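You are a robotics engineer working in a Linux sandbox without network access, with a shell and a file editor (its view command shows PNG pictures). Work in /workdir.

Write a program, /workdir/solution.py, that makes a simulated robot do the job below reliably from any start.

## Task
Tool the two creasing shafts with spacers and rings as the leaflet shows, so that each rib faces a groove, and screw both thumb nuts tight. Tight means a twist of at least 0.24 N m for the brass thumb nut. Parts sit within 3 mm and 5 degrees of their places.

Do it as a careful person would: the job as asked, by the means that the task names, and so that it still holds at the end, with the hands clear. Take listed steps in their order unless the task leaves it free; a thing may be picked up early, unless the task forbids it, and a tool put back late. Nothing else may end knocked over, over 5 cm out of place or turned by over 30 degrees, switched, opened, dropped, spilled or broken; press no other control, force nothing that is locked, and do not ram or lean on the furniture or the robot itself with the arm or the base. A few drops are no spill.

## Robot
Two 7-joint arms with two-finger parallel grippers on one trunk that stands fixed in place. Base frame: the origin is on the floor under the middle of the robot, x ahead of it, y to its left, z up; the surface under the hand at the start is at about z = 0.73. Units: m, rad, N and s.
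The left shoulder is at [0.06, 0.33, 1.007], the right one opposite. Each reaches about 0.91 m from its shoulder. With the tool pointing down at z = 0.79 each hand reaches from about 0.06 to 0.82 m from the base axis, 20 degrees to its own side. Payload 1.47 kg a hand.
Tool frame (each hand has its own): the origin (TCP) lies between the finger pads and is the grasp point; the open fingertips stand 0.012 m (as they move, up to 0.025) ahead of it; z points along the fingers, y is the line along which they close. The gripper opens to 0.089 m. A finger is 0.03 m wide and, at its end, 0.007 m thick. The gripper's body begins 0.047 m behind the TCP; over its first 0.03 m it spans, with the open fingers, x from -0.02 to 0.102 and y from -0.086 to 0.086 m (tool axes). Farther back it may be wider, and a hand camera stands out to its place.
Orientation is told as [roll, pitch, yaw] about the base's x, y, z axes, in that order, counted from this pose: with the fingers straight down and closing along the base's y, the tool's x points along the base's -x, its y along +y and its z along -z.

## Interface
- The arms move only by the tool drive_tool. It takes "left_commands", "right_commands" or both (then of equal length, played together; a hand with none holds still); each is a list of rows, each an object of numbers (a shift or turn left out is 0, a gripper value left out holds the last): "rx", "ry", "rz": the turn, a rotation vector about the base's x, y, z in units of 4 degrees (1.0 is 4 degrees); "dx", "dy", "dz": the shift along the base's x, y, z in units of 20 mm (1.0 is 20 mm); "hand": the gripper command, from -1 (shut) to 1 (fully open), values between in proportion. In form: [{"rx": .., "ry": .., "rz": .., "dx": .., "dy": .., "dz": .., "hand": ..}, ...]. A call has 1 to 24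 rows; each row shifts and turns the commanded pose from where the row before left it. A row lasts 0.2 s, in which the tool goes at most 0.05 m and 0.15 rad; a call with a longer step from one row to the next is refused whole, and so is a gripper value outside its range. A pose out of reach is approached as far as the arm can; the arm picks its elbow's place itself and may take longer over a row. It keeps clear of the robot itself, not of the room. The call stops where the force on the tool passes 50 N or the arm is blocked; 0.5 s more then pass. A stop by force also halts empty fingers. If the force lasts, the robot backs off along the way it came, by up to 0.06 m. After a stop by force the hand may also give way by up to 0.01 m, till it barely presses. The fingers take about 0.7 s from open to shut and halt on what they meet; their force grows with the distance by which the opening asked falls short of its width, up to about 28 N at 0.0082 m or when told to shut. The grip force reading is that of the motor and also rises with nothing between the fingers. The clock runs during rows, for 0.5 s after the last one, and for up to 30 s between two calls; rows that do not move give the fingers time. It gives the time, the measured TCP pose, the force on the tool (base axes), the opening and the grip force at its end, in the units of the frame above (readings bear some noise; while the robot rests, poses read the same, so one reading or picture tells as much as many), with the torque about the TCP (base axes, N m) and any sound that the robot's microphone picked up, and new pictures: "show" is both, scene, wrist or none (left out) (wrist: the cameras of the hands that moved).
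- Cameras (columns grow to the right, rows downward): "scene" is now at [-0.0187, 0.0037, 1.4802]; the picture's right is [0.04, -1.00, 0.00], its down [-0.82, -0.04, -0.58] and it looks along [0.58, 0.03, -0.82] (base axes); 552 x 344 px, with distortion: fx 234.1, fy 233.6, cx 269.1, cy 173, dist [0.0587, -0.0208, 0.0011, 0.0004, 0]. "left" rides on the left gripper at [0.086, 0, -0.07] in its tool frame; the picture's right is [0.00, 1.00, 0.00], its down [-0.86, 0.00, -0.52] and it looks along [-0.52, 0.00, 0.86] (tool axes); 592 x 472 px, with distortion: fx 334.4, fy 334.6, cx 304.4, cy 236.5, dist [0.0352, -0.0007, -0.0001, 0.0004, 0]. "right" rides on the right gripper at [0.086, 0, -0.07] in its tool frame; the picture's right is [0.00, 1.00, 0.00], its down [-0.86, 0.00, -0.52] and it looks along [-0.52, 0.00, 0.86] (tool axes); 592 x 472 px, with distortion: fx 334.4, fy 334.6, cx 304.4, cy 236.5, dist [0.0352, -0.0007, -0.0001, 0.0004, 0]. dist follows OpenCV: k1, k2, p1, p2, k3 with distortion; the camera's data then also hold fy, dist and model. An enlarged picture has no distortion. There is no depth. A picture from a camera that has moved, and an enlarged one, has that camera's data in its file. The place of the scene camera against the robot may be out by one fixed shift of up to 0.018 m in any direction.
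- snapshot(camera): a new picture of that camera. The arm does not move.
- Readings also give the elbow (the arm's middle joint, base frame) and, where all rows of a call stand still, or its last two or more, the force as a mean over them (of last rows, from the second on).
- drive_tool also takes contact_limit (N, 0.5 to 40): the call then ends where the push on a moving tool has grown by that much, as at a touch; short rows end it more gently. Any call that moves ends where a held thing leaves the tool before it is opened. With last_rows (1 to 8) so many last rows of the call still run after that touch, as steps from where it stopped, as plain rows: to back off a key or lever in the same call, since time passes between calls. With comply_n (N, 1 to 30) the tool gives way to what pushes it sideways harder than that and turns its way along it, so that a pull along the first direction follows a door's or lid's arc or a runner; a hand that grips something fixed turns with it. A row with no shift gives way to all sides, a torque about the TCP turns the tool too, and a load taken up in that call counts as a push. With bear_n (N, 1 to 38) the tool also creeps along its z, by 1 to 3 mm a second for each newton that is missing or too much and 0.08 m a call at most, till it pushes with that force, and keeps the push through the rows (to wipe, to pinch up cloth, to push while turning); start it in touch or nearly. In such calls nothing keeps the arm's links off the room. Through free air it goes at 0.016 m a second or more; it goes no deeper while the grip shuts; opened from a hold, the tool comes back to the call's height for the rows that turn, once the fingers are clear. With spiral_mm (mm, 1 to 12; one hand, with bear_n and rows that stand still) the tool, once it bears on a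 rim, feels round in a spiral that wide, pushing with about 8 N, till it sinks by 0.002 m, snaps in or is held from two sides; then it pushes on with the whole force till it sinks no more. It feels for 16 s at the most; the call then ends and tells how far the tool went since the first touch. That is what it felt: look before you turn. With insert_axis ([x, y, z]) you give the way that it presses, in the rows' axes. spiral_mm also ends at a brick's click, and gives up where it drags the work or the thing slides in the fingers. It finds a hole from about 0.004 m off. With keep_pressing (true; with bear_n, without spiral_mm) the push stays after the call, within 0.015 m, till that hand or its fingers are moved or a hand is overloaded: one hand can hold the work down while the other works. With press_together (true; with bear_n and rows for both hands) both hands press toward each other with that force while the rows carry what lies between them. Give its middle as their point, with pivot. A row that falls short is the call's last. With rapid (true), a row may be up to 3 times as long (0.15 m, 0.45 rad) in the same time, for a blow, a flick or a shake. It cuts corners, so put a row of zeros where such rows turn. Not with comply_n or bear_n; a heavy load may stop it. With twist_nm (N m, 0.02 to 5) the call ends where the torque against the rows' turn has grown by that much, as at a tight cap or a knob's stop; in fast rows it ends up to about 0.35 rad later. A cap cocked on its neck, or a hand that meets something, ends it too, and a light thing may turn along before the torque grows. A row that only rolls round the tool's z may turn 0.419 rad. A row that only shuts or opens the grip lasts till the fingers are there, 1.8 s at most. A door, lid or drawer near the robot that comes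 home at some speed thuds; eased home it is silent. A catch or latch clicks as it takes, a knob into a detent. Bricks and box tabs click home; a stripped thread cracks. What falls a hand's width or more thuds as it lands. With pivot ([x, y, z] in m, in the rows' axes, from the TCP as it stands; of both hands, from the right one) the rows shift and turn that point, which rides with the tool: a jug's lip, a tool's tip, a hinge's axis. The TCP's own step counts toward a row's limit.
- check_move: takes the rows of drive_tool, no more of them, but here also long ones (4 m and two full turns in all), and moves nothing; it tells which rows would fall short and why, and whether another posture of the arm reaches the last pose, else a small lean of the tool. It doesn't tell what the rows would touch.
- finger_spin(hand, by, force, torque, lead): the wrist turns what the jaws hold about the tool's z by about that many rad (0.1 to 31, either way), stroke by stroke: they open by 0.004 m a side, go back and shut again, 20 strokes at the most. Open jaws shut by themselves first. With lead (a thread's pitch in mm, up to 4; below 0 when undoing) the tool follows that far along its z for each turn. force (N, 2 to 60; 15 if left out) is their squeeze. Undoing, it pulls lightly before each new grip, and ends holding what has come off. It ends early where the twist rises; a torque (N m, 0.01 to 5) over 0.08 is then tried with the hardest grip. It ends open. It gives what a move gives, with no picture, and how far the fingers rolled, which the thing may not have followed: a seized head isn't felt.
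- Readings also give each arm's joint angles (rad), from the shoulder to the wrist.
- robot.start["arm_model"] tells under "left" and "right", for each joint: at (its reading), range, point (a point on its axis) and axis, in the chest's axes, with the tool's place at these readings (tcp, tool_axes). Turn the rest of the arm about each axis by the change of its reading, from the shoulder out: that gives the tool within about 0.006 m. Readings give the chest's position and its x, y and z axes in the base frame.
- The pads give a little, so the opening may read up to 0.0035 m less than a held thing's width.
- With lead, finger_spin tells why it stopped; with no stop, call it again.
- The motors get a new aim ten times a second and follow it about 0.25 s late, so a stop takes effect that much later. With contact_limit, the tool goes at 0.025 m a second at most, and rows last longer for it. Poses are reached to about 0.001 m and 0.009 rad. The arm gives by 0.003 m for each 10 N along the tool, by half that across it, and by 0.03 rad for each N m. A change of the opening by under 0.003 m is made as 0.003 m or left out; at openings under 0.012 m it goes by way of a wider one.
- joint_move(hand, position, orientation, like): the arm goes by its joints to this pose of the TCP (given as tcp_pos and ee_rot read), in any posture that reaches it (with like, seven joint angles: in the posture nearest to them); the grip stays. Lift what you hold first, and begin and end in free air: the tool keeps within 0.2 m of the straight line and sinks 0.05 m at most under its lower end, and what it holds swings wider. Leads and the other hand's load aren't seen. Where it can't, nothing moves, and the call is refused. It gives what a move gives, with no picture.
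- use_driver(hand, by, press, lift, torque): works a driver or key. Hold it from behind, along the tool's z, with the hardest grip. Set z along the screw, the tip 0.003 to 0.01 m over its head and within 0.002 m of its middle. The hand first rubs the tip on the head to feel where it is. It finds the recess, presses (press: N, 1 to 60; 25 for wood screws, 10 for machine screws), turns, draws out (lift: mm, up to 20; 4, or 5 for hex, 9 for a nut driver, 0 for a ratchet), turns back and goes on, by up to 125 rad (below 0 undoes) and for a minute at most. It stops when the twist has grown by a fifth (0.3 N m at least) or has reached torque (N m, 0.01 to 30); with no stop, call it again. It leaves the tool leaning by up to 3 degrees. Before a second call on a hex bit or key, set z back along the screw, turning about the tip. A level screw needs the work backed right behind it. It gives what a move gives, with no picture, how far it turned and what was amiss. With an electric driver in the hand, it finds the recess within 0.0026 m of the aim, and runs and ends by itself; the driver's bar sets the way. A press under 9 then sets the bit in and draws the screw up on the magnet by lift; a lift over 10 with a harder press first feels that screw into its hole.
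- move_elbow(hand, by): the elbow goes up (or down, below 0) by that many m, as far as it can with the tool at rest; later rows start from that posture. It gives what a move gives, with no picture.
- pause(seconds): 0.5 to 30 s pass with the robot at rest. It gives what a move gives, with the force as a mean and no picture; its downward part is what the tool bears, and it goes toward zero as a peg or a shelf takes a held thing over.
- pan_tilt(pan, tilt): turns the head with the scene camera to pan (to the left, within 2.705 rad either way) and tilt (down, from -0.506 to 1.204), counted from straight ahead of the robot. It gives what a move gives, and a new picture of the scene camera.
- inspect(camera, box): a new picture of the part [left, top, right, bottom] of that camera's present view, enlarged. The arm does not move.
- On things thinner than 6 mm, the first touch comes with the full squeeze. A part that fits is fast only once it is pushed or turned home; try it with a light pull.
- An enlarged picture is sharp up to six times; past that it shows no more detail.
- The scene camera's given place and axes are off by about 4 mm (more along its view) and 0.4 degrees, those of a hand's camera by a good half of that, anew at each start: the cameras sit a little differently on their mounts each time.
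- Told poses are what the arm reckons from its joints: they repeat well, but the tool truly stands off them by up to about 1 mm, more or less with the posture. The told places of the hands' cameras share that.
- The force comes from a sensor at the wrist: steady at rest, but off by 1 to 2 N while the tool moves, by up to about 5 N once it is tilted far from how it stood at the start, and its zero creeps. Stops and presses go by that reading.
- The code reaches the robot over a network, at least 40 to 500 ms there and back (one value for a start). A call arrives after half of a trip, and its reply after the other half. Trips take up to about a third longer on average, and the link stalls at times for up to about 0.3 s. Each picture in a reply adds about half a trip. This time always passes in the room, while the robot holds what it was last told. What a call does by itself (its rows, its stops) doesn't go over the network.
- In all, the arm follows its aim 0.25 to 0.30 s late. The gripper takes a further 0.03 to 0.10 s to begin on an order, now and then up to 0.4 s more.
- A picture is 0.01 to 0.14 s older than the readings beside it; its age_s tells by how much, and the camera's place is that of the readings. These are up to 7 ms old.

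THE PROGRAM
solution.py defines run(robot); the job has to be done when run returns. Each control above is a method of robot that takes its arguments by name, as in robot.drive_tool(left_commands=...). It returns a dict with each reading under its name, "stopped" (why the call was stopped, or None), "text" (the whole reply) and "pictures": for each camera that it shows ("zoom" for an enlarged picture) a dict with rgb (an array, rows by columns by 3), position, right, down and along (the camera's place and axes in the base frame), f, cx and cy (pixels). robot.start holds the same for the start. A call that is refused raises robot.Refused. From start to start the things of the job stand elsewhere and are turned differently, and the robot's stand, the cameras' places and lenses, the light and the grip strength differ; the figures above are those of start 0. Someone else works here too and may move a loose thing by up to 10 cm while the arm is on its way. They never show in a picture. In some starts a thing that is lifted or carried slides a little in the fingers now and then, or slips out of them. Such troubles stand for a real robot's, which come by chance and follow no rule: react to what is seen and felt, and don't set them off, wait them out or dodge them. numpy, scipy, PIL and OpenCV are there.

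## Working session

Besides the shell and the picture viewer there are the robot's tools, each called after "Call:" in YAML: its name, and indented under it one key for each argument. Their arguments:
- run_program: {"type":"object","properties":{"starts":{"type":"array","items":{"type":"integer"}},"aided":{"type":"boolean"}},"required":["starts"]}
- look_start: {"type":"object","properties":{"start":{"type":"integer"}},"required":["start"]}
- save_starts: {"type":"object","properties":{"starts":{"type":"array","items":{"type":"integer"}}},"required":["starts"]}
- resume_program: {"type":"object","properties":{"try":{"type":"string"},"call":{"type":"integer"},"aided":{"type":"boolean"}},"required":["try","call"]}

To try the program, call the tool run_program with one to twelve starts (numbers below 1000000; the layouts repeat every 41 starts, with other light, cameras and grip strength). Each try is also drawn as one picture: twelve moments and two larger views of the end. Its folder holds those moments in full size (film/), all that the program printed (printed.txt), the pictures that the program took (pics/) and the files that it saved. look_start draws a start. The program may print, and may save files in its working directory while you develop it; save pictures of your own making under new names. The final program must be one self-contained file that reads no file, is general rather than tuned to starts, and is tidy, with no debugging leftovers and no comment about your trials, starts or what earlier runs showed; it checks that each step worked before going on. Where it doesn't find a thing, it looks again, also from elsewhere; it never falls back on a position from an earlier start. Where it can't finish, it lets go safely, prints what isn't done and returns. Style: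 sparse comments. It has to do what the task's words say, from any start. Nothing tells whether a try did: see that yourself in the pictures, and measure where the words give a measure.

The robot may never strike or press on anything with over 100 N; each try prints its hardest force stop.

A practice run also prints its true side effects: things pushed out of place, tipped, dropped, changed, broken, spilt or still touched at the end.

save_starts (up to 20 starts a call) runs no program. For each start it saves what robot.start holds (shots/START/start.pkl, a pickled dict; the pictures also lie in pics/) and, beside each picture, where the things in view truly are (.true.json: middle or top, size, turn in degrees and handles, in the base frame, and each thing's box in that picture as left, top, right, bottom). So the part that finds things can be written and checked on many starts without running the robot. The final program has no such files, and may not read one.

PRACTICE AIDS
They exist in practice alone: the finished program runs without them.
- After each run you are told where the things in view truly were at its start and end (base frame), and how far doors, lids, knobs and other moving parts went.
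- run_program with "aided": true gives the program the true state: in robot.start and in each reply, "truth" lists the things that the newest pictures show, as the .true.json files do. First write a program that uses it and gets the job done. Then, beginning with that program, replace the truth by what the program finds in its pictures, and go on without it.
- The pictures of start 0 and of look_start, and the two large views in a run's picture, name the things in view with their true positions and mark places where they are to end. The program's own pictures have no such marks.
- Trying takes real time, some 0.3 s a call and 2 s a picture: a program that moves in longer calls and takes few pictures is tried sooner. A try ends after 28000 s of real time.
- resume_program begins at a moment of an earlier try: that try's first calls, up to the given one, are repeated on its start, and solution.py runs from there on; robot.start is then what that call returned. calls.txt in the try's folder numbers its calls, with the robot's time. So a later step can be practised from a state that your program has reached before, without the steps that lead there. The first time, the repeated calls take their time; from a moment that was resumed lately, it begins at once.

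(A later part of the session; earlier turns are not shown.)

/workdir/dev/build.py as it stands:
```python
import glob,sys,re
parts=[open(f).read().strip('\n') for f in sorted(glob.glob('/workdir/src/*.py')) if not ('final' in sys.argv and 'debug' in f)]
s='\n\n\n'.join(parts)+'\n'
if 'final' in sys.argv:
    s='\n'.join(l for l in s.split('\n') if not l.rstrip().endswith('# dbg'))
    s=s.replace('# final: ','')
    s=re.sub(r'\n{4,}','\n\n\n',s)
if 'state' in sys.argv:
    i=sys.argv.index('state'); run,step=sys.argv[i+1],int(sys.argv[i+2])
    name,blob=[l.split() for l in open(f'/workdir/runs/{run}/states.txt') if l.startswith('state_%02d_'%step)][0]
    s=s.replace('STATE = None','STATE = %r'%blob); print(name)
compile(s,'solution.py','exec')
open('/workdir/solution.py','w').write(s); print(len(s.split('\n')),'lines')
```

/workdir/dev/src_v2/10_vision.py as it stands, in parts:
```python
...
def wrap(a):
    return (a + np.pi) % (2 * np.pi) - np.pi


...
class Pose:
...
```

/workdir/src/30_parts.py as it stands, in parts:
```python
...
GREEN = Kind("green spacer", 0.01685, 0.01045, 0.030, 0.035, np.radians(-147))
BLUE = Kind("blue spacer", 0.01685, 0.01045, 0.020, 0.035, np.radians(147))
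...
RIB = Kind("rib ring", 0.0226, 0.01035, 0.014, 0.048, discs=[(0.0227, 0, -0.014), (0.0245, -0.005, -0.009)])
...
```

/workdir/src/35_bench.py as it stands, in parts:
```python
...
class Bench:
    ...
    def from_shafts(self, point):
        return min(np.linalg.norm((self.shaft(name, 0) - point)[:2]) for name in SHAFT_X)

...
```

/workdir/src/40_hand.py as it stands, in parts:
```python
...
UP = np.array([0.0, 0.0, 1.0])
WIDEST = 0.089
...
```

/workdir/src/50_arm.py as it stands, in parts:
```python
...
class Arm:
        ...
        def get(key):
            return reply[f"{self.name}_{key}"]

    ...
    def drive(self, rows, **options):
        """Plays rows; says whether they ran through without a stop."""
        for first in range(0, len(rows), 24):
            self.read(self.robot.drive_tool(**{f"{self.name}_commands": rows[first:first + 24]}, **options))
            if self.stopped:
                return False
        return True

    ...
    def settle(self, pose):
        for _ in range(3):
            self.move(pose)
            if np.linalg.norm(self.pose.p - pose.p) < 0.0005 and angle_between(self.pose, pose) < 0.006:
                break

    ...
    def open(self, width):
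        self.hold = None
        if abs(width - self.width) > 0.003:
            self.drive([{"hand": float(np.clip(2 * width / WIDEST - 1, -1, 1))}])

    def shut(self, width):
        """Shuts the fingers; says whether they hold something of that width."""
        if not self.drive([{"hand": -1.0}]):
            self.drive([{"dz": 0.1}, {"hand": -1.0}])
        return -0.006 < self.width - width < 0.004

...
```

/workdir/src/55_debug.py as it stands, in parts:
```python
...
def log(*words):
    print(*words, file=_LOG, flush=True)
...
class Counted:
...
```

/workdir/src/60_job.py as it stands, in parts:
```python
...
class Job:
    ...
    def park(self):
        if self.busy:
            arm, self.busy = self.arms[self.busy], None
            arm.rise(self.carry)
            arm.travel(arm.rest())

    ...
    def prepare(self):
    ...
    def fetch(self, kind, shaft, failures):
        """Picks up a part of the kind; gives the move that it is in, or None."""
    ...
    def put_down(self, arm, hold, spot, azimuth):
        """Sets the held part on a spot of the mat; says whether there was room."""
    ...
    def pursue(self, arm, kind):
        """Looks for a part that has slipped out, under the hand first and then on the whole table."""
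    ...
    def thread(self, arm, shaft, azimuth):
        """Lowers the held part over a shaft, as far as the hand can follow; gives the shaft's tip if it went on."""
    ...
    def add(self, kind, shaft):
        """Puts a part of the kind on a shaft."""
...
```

```bash
cd /workdir && cat dev/probe.sh
cat > /tmp/p1.py <<'E'
def ringyaw(robot, job, arm):
    t = robot.snapshot(camera=arm.name)["truth"]
    if isinstance(t, dict): t = sum([v if isinstance(v, list) else v.get("things", []) for v in t.values()], [])
    q = [q for q in t if "ring" in q["name"] and job.bench.from_shafts(np.array(q["centre"])) < 0.02]
    return (round(float(np.degrees(wrap(np.radians(q[0]["yaw"]) - job.bench.stand.yaw))), 1), q[0]["centre"][2]) if q else (None, None)

def run(robot):
    robot = Counted(robot)
    job = Job(robot); job.prepare(); bench = job.bench
    shaft = "rib"
    for k in (GREEN, BLUE, BLUE):
        job.add(k, shaft); bench.stacks[shaft] += k.height
    for f in range(8):
        try:
            move = job.fetch(RIB, shaft, f)
            if move is None: continue
            arm = job.arms[move.hand]
            if move.spot is not None:
                job.put_down(arm, move.release or arm.hold, move.spot, move.give); continue
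            tip = job.thread(arm, shaft, move.give)
            if tip is not None: break
        except Lost:
            job.pursue(job.arms[job.busy], RIB)
    hold = arm.hold; arm.hold = None
    low = arm.pose; high = Pose(low.p + 0.031 * UP, low.R)
    log("READY", robot.n, hold.tilt, np.degrees(hold.spin))
    def cmd(w, n=0): arm.drive([{"hand": 2 * w / WIDEST - 1}] + [{}] * n)
    variants = [(16,), (3,), (1.5,), (0.8,), (0.4,), (0.1,), (-1.5, 1.5), (-3, 0.2)]
    for i in range(56):
        v = variants[i % len(variants)]
        arm.settle(high); w = arm.width
        b = ringyaw(robot, job, arm); ws = []
        if b[1] is not None and b[1] > 0.85:
            for d in v:
                cmd(w + d / 1000); ws.append(round(1000 * (arm.width - w), 1))
            a = ringyaw(robot, job, arm)
            log("EXP", v, "|", b[0], a[0], b[1], a[1], ws, w)
        cmd(0.06); arm.move(low); arm.settle(low); arm.shut(0.048)
    cmd(0.06); job.park()
E
dev/probe.sh < /tmp/p1.py
```

```text
#!/bin/bash
# build src without its run(), append the probe from stdin
python3 /workdir/dev/build.py "$@"
python3 - <<'P'
s=open('/workdir/solution.py').read()
open('/workdir/solution.py','w').write(s[:s.index('\ndef run(robot):')]+'\n')
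P
cat >> /workdir/solution.py
1858 lines
```

Call:
run_program:
  starts: [33,29,14,8]
  aided: true

```text
start 33: the program ran to its end; ended at 1011 s after 737 calls; force stops 0; side effects: none; picture: runs/025_start33/film.png
truly, at the start (base frame, m): creasing shaft stand middle [0.595, 0.05, 0.813], turned -61.0 degrees; red spacer middle [0.462, 0.195, 0.742], turned 170.0 degrees; rib ring middle [0.441, 0.261, 0.743], turned 49.0 degrees; green spacer middle [0.674, 0.386, 0.751], turned 71.0 degrees; rib ring middle [0.533, 0.318, 0.743], turned 55.0 degrees; blue spacer middle [0.375, 0.407, 0.746], turned -155.0 degrees; rib ring middle [0.537, 0.422, 0.743], turned 145.0 degrees; red spacer middle [0.69, 0.31, 0.742], turned -51.0 degrees; red spacer middle [0.382, -0.26, 0.742], turned -56.0 degrees; groove ring middle [0.454, -0.232, 0.743], turned 119.0 degrees; green spacer middle [0.671, -0.289, 0.751], turned 103.0 degrees; groove ring middle [0.441, -0.037, 0.743], turned 74.0 degrees; blue spacer middle [0.424, -0.321, 0.746], turned -41.0 degrees; groove ring middle [0.665, -0.125, 0.743], turned 170.0 degrees; red spacer middle [0.443, 0.095, 0.742], turned -43.0 degrees; brass thumb nut middle [0.375, 0.31, 0.744], turned 179.0 degrees
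truly, at the end (base frame, m): creasing shaft stand middle [0.595, 0.05, 0.813], turned -61.0 degrees; red spacer middle [0.462, 0.195, 0.742], turned 170.0 degrees; rib ring middle [0.565, 0.104, 0.832], turned -61.0 degrees; green spacer middle [0.565, 0.104, 0.771], turned 67.0 degrees; rib ring middle [0.533, 0.318, 0.743], turned 55.0 degrees; blue spacer middle [0.566, 0.104, 0.795], turned -166.0 degrees; rib ring middle [0.537, 0.422, 0.743], turned 145.0 degrees; red spacer middle [0.69, 0.31, 0.742], turned -51.0 degrees; red spacer middle [0.382, -0.26, 0.742], turned -56.0 degrees; groove ring middle [0.454, -0.232, 0.743], turned 119.0 degrees; green spacer middle [0.671, -0.289, 0.751], turned 103.0 degrees; groove ring middle [0.441, -0.037, 0.743], turned 74.0 degrees; blue spacer middle [0.565, 0.105, 0.815], turned -42.0 degrees; groove ring middle [0.665, -0.125, 0.743], turned 170.0 degrees; red spacer middle [0.443, 0.095, 0.742], turned -43.0 degrees; brass thumb nut middle [0.375, 0.31, 0.744], turned 179.0 degrees

start 29: the program ran to its end; ended at 835 s after 721 calls; force stops 0; side effects: none; picture: runs/025_start29/film.png
truly, at the start (base frame, m): creasing shaft stand middle [0.463, -0.168, 0.813], turned -4.0 degrees; red spacer middle [0.406, 0.059, 0.742], turned 133.0 degrees; rib ring middle [0.552, 0.282, 0.743], turned -84.0 degrees; green spacer middle [0.654, 0.16, 0.751], turned 115.0 degrees; rib ring middle [0.575, 0.07, 0.743], turned 4.0 degrees; blue spacer middle [0.508, 0.087, 0.746], turned 133.0 degrees; rib ring middle [0.441, 0.297, 0.743], turned 27.0 degrees; red spacer middle [0.573, 0.198, 0.742], turned 53.0 degrees; red spacer middle [0.576, -0.067, 0.742], turned -43.0 degrees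; groove ring middle [0.651, -0.382, 0.743], turned -45.0 degrees; green spacer middle [0.325, -0.399, 0.751], turned 99.0 degrees; groove ring middle [0.438, -0.07, 0.743], turned 170.0 degrees; blue spacer middle [0.382, -0.452, 0.746], turned -164.0 degrees; groove ring middle [0.51, -0.42, 0.743], turned 12.0 degrees; red spacer middle [0.393, -0.285, 0.742], turned 130.0 degrees; brass thumb nut middle [0.434, 0.161, 0.744], turned -148.0 degrees
truly, at the end (base frame, m): creasing shaft stand middle [0.463, -0.168, 0.813], turned -4.0 degrees; red spacer middle [0.406, 0.059, 0.742], turned 133.0 degrees; rib ring middle [0.552, 0.282, 0.743], turned -84.0 degrees; green spacer middle [0.654, 0.16, 0.751], turned 115.0 degrees; rib ring middle [0.401, -0.165, 0.832], turned -3.0 degrees; blue spacer middle [0.401, -0.164, 0.795], turned 130.0 degrees; rib ring middle [0.441, 0.297, 0.743], turned 27.0 degrees; red spacer middle [0.573, 0.198, 0.742], turned 53.0 degrees; red spacer middle [0.576, -0.067, 0.742], turned -43.0 degrees; groove ring middle [0.651, -0.382, 0.743], turned -45.0 degrees; green spacer middle [0.401, -0.164, 0.771], turned 108.0 degrees; groove ring middle [0.438, -0.07, 0.743], turned 170.0 degrees; blue spacer middle [0.401, -0.165, 0.815], turned -157.0 degrees; groove ring middle [0.51, -0.42, 0.743], turned 12.0 degrees; red spacer middle [0.393, -0.285, 0.742], turned 130.0 degrees; brass thumb nut middle [0.434, 0.161, 0.744], turned -148.0 degrees

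start 14: the program ran to its end; ended at 818 s after 731 calls; force stops 0; side effects: none; picture: runs/025_start14/film.png
truly, at the start (base frame, m): creasing shaft stand middle [0.542, 0.0, 0.813], turned -90.0 degrees; red spacer middle [0.592, 0.301, 0.742], turned -67.0 degrees; rib ring middle [0.442, 0.223, 0.743], turned 57.0 degrees; green spacer middle [0.435, 0.378, 0.751], turned -78.0 degrees; rib ring middle [0.636, 0.145, 0.743], turned -56.0 degrees; blue spacer middle [0.388, 0.304, 0.746], turned 70.0 degrees; rib ring middle [0.624, 0.381, 0.743], turned 60.0 degrees; red spacer middle [0.59, 0.23, 0.742], turned 163.0 degrees; red spacer middle [0.48, -0.189, 0.742], turned 37.0 degrees; groove ring middle [0.414, -0.21, 0.743], turned 169.0 degrees; green spacer middle [0.38, -0.336, 0.751], turned 132.0 degrees; groove ring middle [0.643, -0.01, 0.743], turned 56.0 degrees; blue spacer middle [0.647, -0.356, 0.746], turned -150.0 degrees; groove ring middle [0.656, -0.264, 0.743], turned -178.0 degrees; red spacer middle [0.561, -0.263, 0.742], turned 45.0 degrees; brass thumb nut middle [0.529, 0.189, 0.744], turned -4.0 degrees
truly, at the end (base frame, m): creasing shaft stand middle [0.542, 0.0, 0.813], turned -90.0 degrees; red spacer middle [0.592, 0.301, 0.742], turned -67.0 degrees; rib ring middle [0.542, 0.062, 0.832], turned -90.0 degrees; green spacer middle [0.435, 0.378, 0.751], turned -78.0 degrees; rib ring middle [0.636, 0.145, 0.743], turned -56.0 degrees; blue spacer middle [0.542, 0.062, 0.815], turned 63.0 degrees; rib ring middle [0.624, 0.381, 0.743], turned 60.0 degrees; red spacer middle [0.59, 0.23, 0.742], turned 163.0 degrees; red spacer middle [0.48, -0.189, 0.742], turned 37.0 degrees; groove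 ring middle [0.414, -0.21, 0.743], turned 169.0 degrees; green spacer middle [0.541, 0.062, 0.771], turned 131.0 degrees; groove ring middle [0.643, -0.01, 0.743], turned 56.0 degrees; blue spacer middle [0.542, 0.062, 0.795], turned -157.0 degrees; groove ring middle [0.656, -0.264, 0.743], turned -178.0 degrees; red spacer middle [0.561, -0.263, 0.742], turned 45.0 degrees; brass thumb nut middle [0.529, 0.189, 0.744], turned -4.0 degrees

start 8: the program ran to its end; ended at 793 s after 755 calls; force stops 0; side effects: none; picture: runs/025_start8/film.png
truly, at the start (base frame, m): creasing shaft stand middle [0.594, -0.003, 0.813], turned -90.0 degrees; red spacer middle [0.416, 0.132, 0.742], turned -177.0 degrees; rib ring middle [0.533, 0.316, 0.743], turned 68.0 degrees; green spacer middle [0.445, 0.389, 0.751], turned -176.0 degrees; rib ring middle [0.691, 0.179, 0.743], turned -27.0 degrees; blue spacer middle [0.525, 0.249, 0.746], turned -178.0 degrees; rib ring middle [0.608, 0.227, 0.743], turned -164.0 degrees; red spacer middle [0.687, 0.253, 0.742], turned -177.0 degrees; red spacer middle [0.683, -0.187, 0.742], turned 129.0 degrees; groove ring middle [0.736, -0.273, 0.743], turned 19.0 degrees; green spacer middle [0.451, -0.307, 0.751], turned -165.0 degrees; groove ring middle [0.485, 0.111, 0.743], turned -120.0 degrees; blue spacer middle [0.64, -0.373, 0.746], turned -48.0 degrees; groove ring middle [0.577, -0.263, 0.743], turned -130.0 degrees; red spacer middle [0.481, 0.009, 0.742], turned -95.0 degrees; brass thumb nut middle [0.663, 0.348, 0.744], turned -140.0 degrees
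truly, at the end (base frame, m): creasing shaft stand middle [0.594, -0.003, 0.813], turned -90.0 degrees; red spacer middle [0.416, 0.132, 0.742], turned -177.0 degrees; rib ring middle [0.533, 0.316, 0.743], turned 68.0 degrees; green spacer middle [0.594, 0.059, 0.771], turned -164.0 degrees; rib ring middle [0.594, 0.059, 0.832], turned -90.0 degrees; blue spacer middle [0.594, 0.059, 0.795], turned -180.0 degrees; rib ring middle [0.608, 0.227, 0.743], turned -164.0 degrees; red spacer middle [0.687, 0.253, 0.742], turned -177.0 degrees; red spacer middle [0.683, -0.187, 0.742], turned 129.0 degrees; groove ring middle [0.736, -0.273, 0.743], turned 19.0 degrees; green spacer middle [0.451, -0.307, 0.751], turned -165.0 degrees; groove ring middle [0.485, 0.111, 0.743], turned -120.0 degrees; blue spacer middle [0.594, 0.059, 0.815], turned -52.0 degrees; groove ring middle [0.577, -0.263, 0.743], turned -130.0 degrees; red spacer middle [0.481, 0.009, 0.742], turned -95.0 degrees; brass thumb nut middle [0.663, 0.348, 0.744], turned -140.0 degrees
```

```bash
cd /workdir && grep READY runs/025_*/log.txt; cat > dev/exp.py <<'E'
import sys,glob,re,collections,numpy as np
D=collections.defaultdict(lambda: collections.defaultdict(list)); W=collections.defaultdict(list)
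for f in sorted(glob.glob(f'/workdir/runs/{sys.argv[1]}*/log.txt')):
    for l in open(f):
        if l.startswith('EXP'):
            v,r=l[4:].split(' | '); r=r.split(None,4)
            D[v][f].append(round(float(r[1])-float(r[0]))); W[v].append((r[3],r[4].strip()))
for v in D:
    a=np.concatenate(list(D[v].values()))
    print(v,'rms %.1f'%np.sqrt((a**2).mean()),[' '.join(map(str,x)) for x in D[v].values()]); print('    ',W[v][::8])
E
python3 dev/exp.py 025
```

```text
runs/025_start14/log.txt:READY 128 0.0020813955603868786 66.84679735649512
runs/025_start29/log.txt:READY 115 0.007898000409253361 67.60323686629316
runs/025_start33/log.txt:READY 134 0.06814161917281583 -22.875242630539546
runs/025_start8/log.txt:READY 140 0.0044486684212212 -67.16188235117957
(16,) rms 4.2 ['2 -1 4 -5 -6 2 -3', '-2 3 0 3 5 6 -4', '-5 -5 5 -5 -5 1 -7', '-2 4 -2 -6 4 4 -6']
     [('0.832', '[15.5] 0.0444'), ('0.832', '[15.6] 0.0443'), ('0.832', '[15.6] 0.0444'), ('0.832', '[15.7] 0.0445')]
(3,) rms 4.6 ['-1 3 3 -3 -5 -3 -6', '-1 5 5 4 7 4 2', '-6 0 7 -4 -5 0 -6', '5 6 -5 -7 3 2 -6']
     [('0.832', '[2.2] 0.0444'), ('0.832', '[2.4] 0.0443'), ('0.832', '[2.7] 0.0444'), ('0.832', '[2.2] 0.0445')]
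(1.5,) rms 4.7 ['5 5 4 -6 -6 5 0', '1 3 6 7 6 6 5', '-5 0 -4 -8 -1 0 -4', '5 5 -4 -3 4 -6 -5']
     [('0.832', '[1.5] 0.0444'), ('0.832', '[1.6] 0.0443'), ('0.832', '[1.5] 0.0444'), ('0.832', '[2.9] 0.0445')]
(0.8,) rms 4.3 ['4 2 2 -5 -5 3 5', '1 5 6 5 5 5 1', '-6 -4 -6 -5 6 0 -3', '5 3 -6 -1 4 -1 -6']
     [('0.832', '[0.4] 0.0444'), ('0.832', '[0.5] 0.0443'), ('0.832', '[0.9] 0.0444'), ('0.832', '[0.3] 0.0445')]
(0.4,) rms 4.7 ['3 -6 4 -6 -4 1 5', '-3 6 8 8 7 3 -5', '0 -4 -1 -6 5 1 -5', '5 2 -6 4 3 2 -5']
     [('0.832', '[0.4] 0.0444'), ('0.832', '[0.5] 0.0443'), ('0.832', '[0.9] 0.0444'), ('0.832', '[0.3] 0.0445')]
(0.1,) rms 5.1 ['-3 -6 1 -5 -6 -6 6', '-6 8 6 7 4 2 -4', '-1 -6 5 -5 6 5 -6', '3 5 -5 6 -1 -5 -6']
     [('0.832', '[-0.4] 0.0444'), ('0.832', '[-0.3] 0.0443'), ('0.832', '[-0.3] 0.0444'), ('0.832', '[0.3] 0.0445')]
(-1.5, 1.5) rms 4.6 ['-4 -1 -4 -3 -3 -5 5', '1 0 7 7 7 -3 -7', '3 -3 7 -5 4 5 -4', '5 2 -5 5 5 -4 -5']
     [('0.832', '[0.0, 1.5] 0.0444'), ('0.832', '[0.0, 1.6] 0.0443'), ('0.832', '[0.0, 1.5] 0.0444'), ('0.832', '[0.0, 1.6] 0.0445')]
(-3, 0.2) rms 4.3 ['-5 3 -6 -6 0 -4 -1', '-2 6 7 4 5 -7 -3', '-1 -1 1 -4 0 2 -6', '5 -4 -4 4 5 -5 -6']
     [('0.832', '[0.0, -0.4] 0.0444'), ('0.832', '[0.0, -0.3] 0.0443'), ('0.832', '[0.0, -0.3] 0.0444'), ('0.832', '[0.0, 0.6] 0.0445')]
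```

```bash
cd /workdir && for s in 33 29 14 8; do grep EXP runs/025_start$s/log.txt | sed 's/.*| //' | awk '{printf "%s ", $1} END{print ""}'; done; for s in 20 31 35 5 11 14 26 29 33 8; do echo "== $s"; awk '/^strokes/{printf "\n%s: ",$0} /tighten/{printf "%d ",$2*100} /turned/{if($2>33)printf "[%s] ",$2}' runs/024_start$s/log.txt; echo; done
```

```text
0.5 0.5 1.5 0.5 0.5 0.5 0.5 -0.5 0.5 0.5 0.5 0.5 0.5 0.5 0.5 0.5 0.5 -0.5 0.5 1.5 0.5 0.5 -0.5 0.5 0.5 1.5 0.5 0.5 0.5 0.5 0.5 0.5 1.5 0.5 0.5 0.5 -0.5 0.5 0.5 0.5 -0.5 0.5 0.5 0.5 0.5 -0.5 -0.5 -0.5 0.5 1.5 0.5 0.5 0.5 0.5 0.5 1.5 
0.5 0.5 -0.5 -0.5 0.5 0.5 0.5 0.5 -0.5 -0.5 -0.5 -0.5 -0.5 -0.5 -0.5 -0.5 -0.5 -0.5 -0.5 -0.5 -0.5 -0.5 -0.5 -0.5 -0.5 -0.5 -0.5 -0.5 -0.5 -0.5 -0.5 -0.5 -0.5 -0.5 -0.5 -0.5 -0.5 -0.5 -0.5 -0.5 -0.5 -0.5 -0.5 -0.5 -0.5 -0.5 0.5 0.5 0.5 0.5 -0.5 -0.5 0.5 0.5 0.5 0.5 
0.2 1.2 0.2 0.2 -0.8 0.2 1.2 1.2 0.2 0.2 0.2 0.2 1.2 1.2 1.2 0.2 0.2 0.2 0.2 0.2 -0.8 0.2 1.2 1.2 1.2 1.2 1.2 1.2 1.2 1.2 1.2 1.2 1.2 1.2 1.2 1.2 1.2 1.2 1.2 0.2 0.2 1.2 0.2 0.2 0.2 1.2 1.2 1.2 1.2 1.2 0.2 0.2 0.2 0.2 0.2 0.2 
0.3 -0.7 -1.7 -0.7 -0.7 -0.7 -0.7 -0.7 -0.7 -0.7 -0.7 -0.7 -0.7 -0.7 -1.7 -0.7 -0.7 0.3 0.3 0.3 0.3 0.3 0.3 -0.7 0.3 0.3 0.3 -0.7 -0.7 -0.7 -0.7 -0.7 -0.7 -0.7 -0.7 -0.7 -0.7 -0.7 -0.7 -0.7 -0.7 -1.7 0.3 0.3 -0.7 0.3 0.3 0.3 0.3 0.3 0.3 -0.7 0.3 0.3 0.3 0.3 
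== 20

strokes right 0.12 1.67 2.4: [33.6] [36.0] 8 17 30 30 28 27 27 26 26 25 23 20 20 19 17 15 15 8 8 5 3 20 31 42 [38.3] 
strokes left 0.0 2.37 5.4: 6 14 23 44 [37.8] 
== 31

strokes left 0.0 2.02 5.4: 9 [37.8] 15 16 28 26 25 20 23 23 21 20 18 17 10 11 7 9 20 26 38 [38.8] 
strokes right 0.0 3.13 5.4: [37.8] 15 24 31 36 [38.8] 
== 35

strokes left 0.0 2.12 5.4: 12 18 25 27 27 26 25 23 22 21 19 16 16 14 [37.8] 16 22 26 23 22 19 20 19 17 15 13 13 13 4 4 3 15 26 27 40 [38.8] 
strokes right 0.0 3.08 5.4: 13 23 32 [37.7] 
== 5

strokes left 0.0 1.98 5.4: 8 10 16 16 17 15 13 14 11 12 9 8 2 3 2 1 [37.8] 5 13 10 10 8 5 5 5 4 2 17 21 25 31 37 [38.8] 
strokes right 0.0 3.19 5.4: [37.8] 19 20 19 29 28 26 17 13 6 8 8 5 7 7 10 6 9 10 9 8 11 11 14 10 14 12 11 11 10 11 11 16 13 10 16 13 15 10 16 16 17 12 15 16 18 17 [38.8] 
== 11

strokes left 0.0 2.18 5.4: [37.8] 45 [38.8] 
strokes left 0.0 2.28 5.4: [37.8] 10 12 25 33 [38.8] 
== 14

strokes left 0.0 2.02 5.4: [37.8] 7 7 13 15 11 7 3 3 2 16 18 28 34 [38.8] 
strokes right 0.0 3.38 5.4: [37.8] 18 20 24 28 28 34 [38.8] 
== 26

strokes right 0.0 3.34 5.4: [37.8] 21 20 41 [38.8] 
strokes left 0.0 2.21 5.4: 22 31 41 [37.7] 
== 29

strokes left 0.0 1.88 5.4: 3 3 -3 0 1 2 2 2 1 3 1 2 1 2 2 3 3 2 2 2 1 2 4 3 4 3 -1 3 0 -1 [37.8] 10 10 3 3 2 0 10 12 18 26 32 [38.8] 
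strokes right 0.0 3.15 5.4: 6 16 18 19 16 16 16 14 13 11 10 8 2 1 [37.8] 8 9 17 15 15 11 12 10 9 2 2 0 1 15 20 24 32 [38.8] 
== 33

strokes left 0.0 2.16 5.4: 5 8 11 11 9 9 7 9 6 5 3 3 1 2 13 17 17 20 [37.8] 8 5 3 1 2 -2 3 -1 3 3 3 2 2 2 2 3 1 3 2 2 1 2 1 1 3 2 4 1 4 4 4 4 4 5 3 4 4 5 4 6 6 6 7 7 10 14 [38.8] 11 9 21 20 16 19 16 17 16 12 14 12 12 8 10 7 7 3 4 3 2 3 17 22 22 32 40 [39.8] 
strokes right 0.0 3.41 5.4: [37.8] 24 28 28 28 27 26 24 22 23 23 21 20 19 16 18 11 13 14 13 12 9 10 6 7 4 4 2 3 2 19 24 29 32 [38.8] 
== 8

strokes right 0.0 3.16 5.4: [37.8] 6 12 12 25 28 28 28 25 24 22 21 20 18 16 15 8 8 8 7 7 25 32 39 [38.8] 
strokes left 0.0 2.23 5.4: 7 12 7 7 6 6 10 13 26 34 [37.7] 
```

```bash
cd /workdir && awk '/^strokes/{n++} n==1' runs/024_start33/log.txt | grep -v YAW | cut -c1-200 | head -125 | awk 'NR<48 || NR>78'
```

```text
strokes left 0.0 2.16 5.4
  seated thumb nut 1.0 1.0 [ 0.1 -0.2  0. ]  768.9
  grip [ 0.  -0.1  0. ] 0.0348
  turned 5.4 7.4 -0.02 [ 0.4 -1.1 -4.3] 786.0
  grip [-1.  -0.4  0.2] 0.0357
  turned 10.8 6.1 0.023 [-5.  -0.2 -0.1] 807.2
  grip [0.  0.1 0.3] 0.0357
  turned 16.2 4.8 -0.03 [ 0.3 -0.1 -1.9] 825.9
  grip [ 0.3 -0.2  0.3] 0.036
  turned 21.6 3.5 -0.01 [ 0.6 -1.  -3.8] 846.5
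  grip [ 0.8  0.4 -0.1] 0.0351
  turned 27.0 2.3 0.0 [ 0.  -0.2 -2. ] 869.7
  grip [0.7 0.4 0.1] 0.0357
  turned 32.4 1.0 -0.04 [-0.5  0.1 -2. ] 891.3
  grip [-1.2  0.8  0.7] 0.036
  stop left [ 0.6249 -0.0047  0.9004] [-0.6  0.5 -0.4] [ 0.08  0.02 -0.03] 0.036 ['stopped in row 20 (left hand): the torque grew by the amount asked; the commanded pose is now the measured one']
    tighten 0.05 -2.971 [ 0.3 -0.4 -0.2] 0.036
    tighten 0.081 -2.987 [-1.   0.9  0.2] 0.036
    tighten 0.111 -3.002 [-0.9  0.7 -0.1] 0.036
    tighten 0.11 -3.018 [-0.5  0.1 -0.3] 0.0357
    tighten 0.09 -3.034 [-0.7  0.   0.1] 0.0357
    tighten 0.09 -3.049 [-0.2  0.1 -0.1] 0.0357
    tighten 0.07 -3.065 [-0.4  0.1 -0.2] 0.0357
    tighten 0.09 -3.074 [-0.6  0.1 -0.1] 0.0357
    tighten 0.06 -3.091 [-0.3  0.4 -0.2] 0.0357
    tighten 0.05 -3.107 [-0.7  0.3 -0.1] 0.0351
    tighten 0.03 -3.125 [-0.2  0.4 -0.6] 0.0351
    tighten 0.03 -3.137 [-0.2  0.1 -0.2] 0.0351
    tighten 0.01 3.13 [-0.6  0.4 -0.2] 0.0351
    tighten 0.02 3.118 [-0.4  0.2 -0.2] 0.0348
    tighten 0.13 3.1 [-0.7  0.2 -0.3] 0.0348
    tighten 0.17 3.091 [-0.7  0.  -0.4] 0.0348
    tighten 0.17 3.079 [-0.6  0.3 -0.5] 0.0348
    tighten 0.2 3.06 [-0.5 -0.2 -0.2] 0.0348
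  turned 37.8 0.0 0.2 [-0.2 -0.1  0.4] 946.1
  grip [ 0.2 -0.1 -0.1] 0.0357
  stop left [ 0.625  -0.0056  0.8998] [-0.1  0.1 -0.8] [-0.02 -0.01 -0.22] 0.0348 ['stopped in row 5 (left hand): the torque grew by the amount asked; the commanded pose is now the measured one']
    tighten 0.08 1.986 [ 0.2 -0.1 -0.5] 0.0348
    tighten 0.05 1.971 [-0.7  0.2 -0.3] 0.0348
    tighten 0.03 1.955 [ 0.1 -0.3 -0.3] 0.0348
    tighten 0.01 1.938 [-0.5  0.  -0.1] 0.0348
    tighten 0.02 1.927 [-0.4  0.1 -0.5] 0.0348
    tighten -0.02 1.908 [-0.2  0.3 -0.3] 0.0348
    tighten 0.03 1.898 [-0.4  0.6 -0.3] 0.0348
    tighten -0.01 1.88 [-0.4  0.1 -0.5] 0.0348
    tighten 0.03 1.863 [-0.7  0.8  0.2] 0.0348
    tighten 0.03 1.85 [ 0.7 -0.1 -0.4] 0.0348
    tighten 0.068 1.37 [-3.3  0.6 -0.4] 0.0348
    tighten 0.078 1.355 [-3.1  0.6 -0.7] 0.0348
    tighten 0.077 1.339 [-4.3  1.4  0.3] 0.0348
    tighten 0.108 1.325 [-3.6  1.2  0.3] 0.0348
    tighten 0.147 1.314 [-3.7  1.2  0.2] 0.0348
  turned 38.8 0.0 0.147 [-3.4  1.   0.5] 1010.6
  grip [-0.9  0.3  0.6] 0.036
  stop left [ 0.6252 -0.0056  0.9006] [-0.6  0.5 -0.1] [-0.07  0.03 -0.08] 0.036 ['stopped in row 2 (left hand): the torque grew by the amount asked; the commanded pose is now the measured one']
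    tighten 0.11 2.151 [-0.5  0.2 -0.4] 0.036
    tighten 0.09 2.135 [-0.1  0.  -0.4] 0.036
    tighten 0.21 2.121 [-0.4 -0.1 -0.6] 0.036
    tighten 0.2 2.107 [-0.3  0.1 -0.5] 0.036
    tighten 0.16 2.093 [-0.5  0.1 -0.6] 0.036
    tighten 0.19 2.079 [-0.4 -0.2 -0.5] 0.036
    tighten 0.16 2.063 [-0.4  0.  -0.6] 0.036
    tighten 0.179 2.047 [-0.7 -0.2 -0.8] 0.036
    tighten 0.16 2.034 [-0.6 -0.1 -0.6] 0.036
    tighten 0.12 2.018 [-0.4  0.1 -0.7] 0.036
    tighten 0.14 2.002 [-0.8  0.2 -0.6] 0.036
    tighten 0.12 1.985 [-0.8  0.3 -0.6] 0.0357
    tighten 0.12 1.971 [-0.5  0.2 -0.5] 0.0357
    tighten 0.08 1.955 [-0.7 -0.1 -0.3] 0.0357
    tighten 0.1 1.939 [-0.6  0.3 -0.4] 0.0357
    tighten 0.07 1.924 [-0.4  0.2 -0.7] 0.0357
    tighten 0.07 1.908 [-0.4 -0.2 -0.5] 0.0357
    tighten 0.039 1.887 [-0.9  0.1 -0.5] 0.0351
    tighten 0.04 1.88 [-0.3 -0.2 -0.6] 0.0351
    tighten 0.03 1.863 [-0.6 -0.1 -0.6] 0.0351
    tighten 0.029 1.851 [-0.8 -0.1 -0.7] 0.0351
    tighten 0.03 1.833 [-0.6 -0.1 -0.3] 0.0348
    tighten 0.17 1.819 [-0.6 -0.1 -0.5] 0.0348
    tighten 0.22 1.807 [-0.6  0.  -0.6] 0.0348
    tighten 0.22 1.795 [-0.5 -0.1 -1. ] 0.0348
    tighten 0.32 1.782 [-0.7 -0.2 -0.9] 0.0348
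    tighten 0.4 1.767 [-0.4 -0.1 -0.6] 0.0348
  turned 39.8 0.0 0.4 [ 0.2 -0.3 -0.4] 1049.4
  seated thumb nut 0.99 0.99 [ 0.  -0.6 -0.7]  1052.0
checkpoint state_15_576.txt thumb nut rib
plan thumb nut rib right [ 0.582 -0.309  0.742] tilt 0.0 w 0.036 az 0.0 0.0 spot None release None cost 0.8
  seen [('thu', 0.5828, -0.3089, 0.7327, 0.94, 0.02, '')]
plan thumb nut rib right [ 0.583 -0.309  0.741] tilt 0.0 w 0.036 az 0.0 0.0 spot None release None cost 0.0
  close [0.8 0.4 2.3] 0.98 0.01 0.0
  empty 0.0
  seen [('thu', 0.6196, -0.2317, 0.7325, 0.67, 0.09, '')]
plan thumb nut rib right [ 0.619 -0.231  0.741] tilt 0.0 w 0.036 az 0.0 0.0 spot None release None cost 0.0
  close [0.4 0.3 2.7] 1.0 0.0 -0.0
  held 0.036 [-0.   0.  28.3] [-0.5 -0.4 28. ]
```

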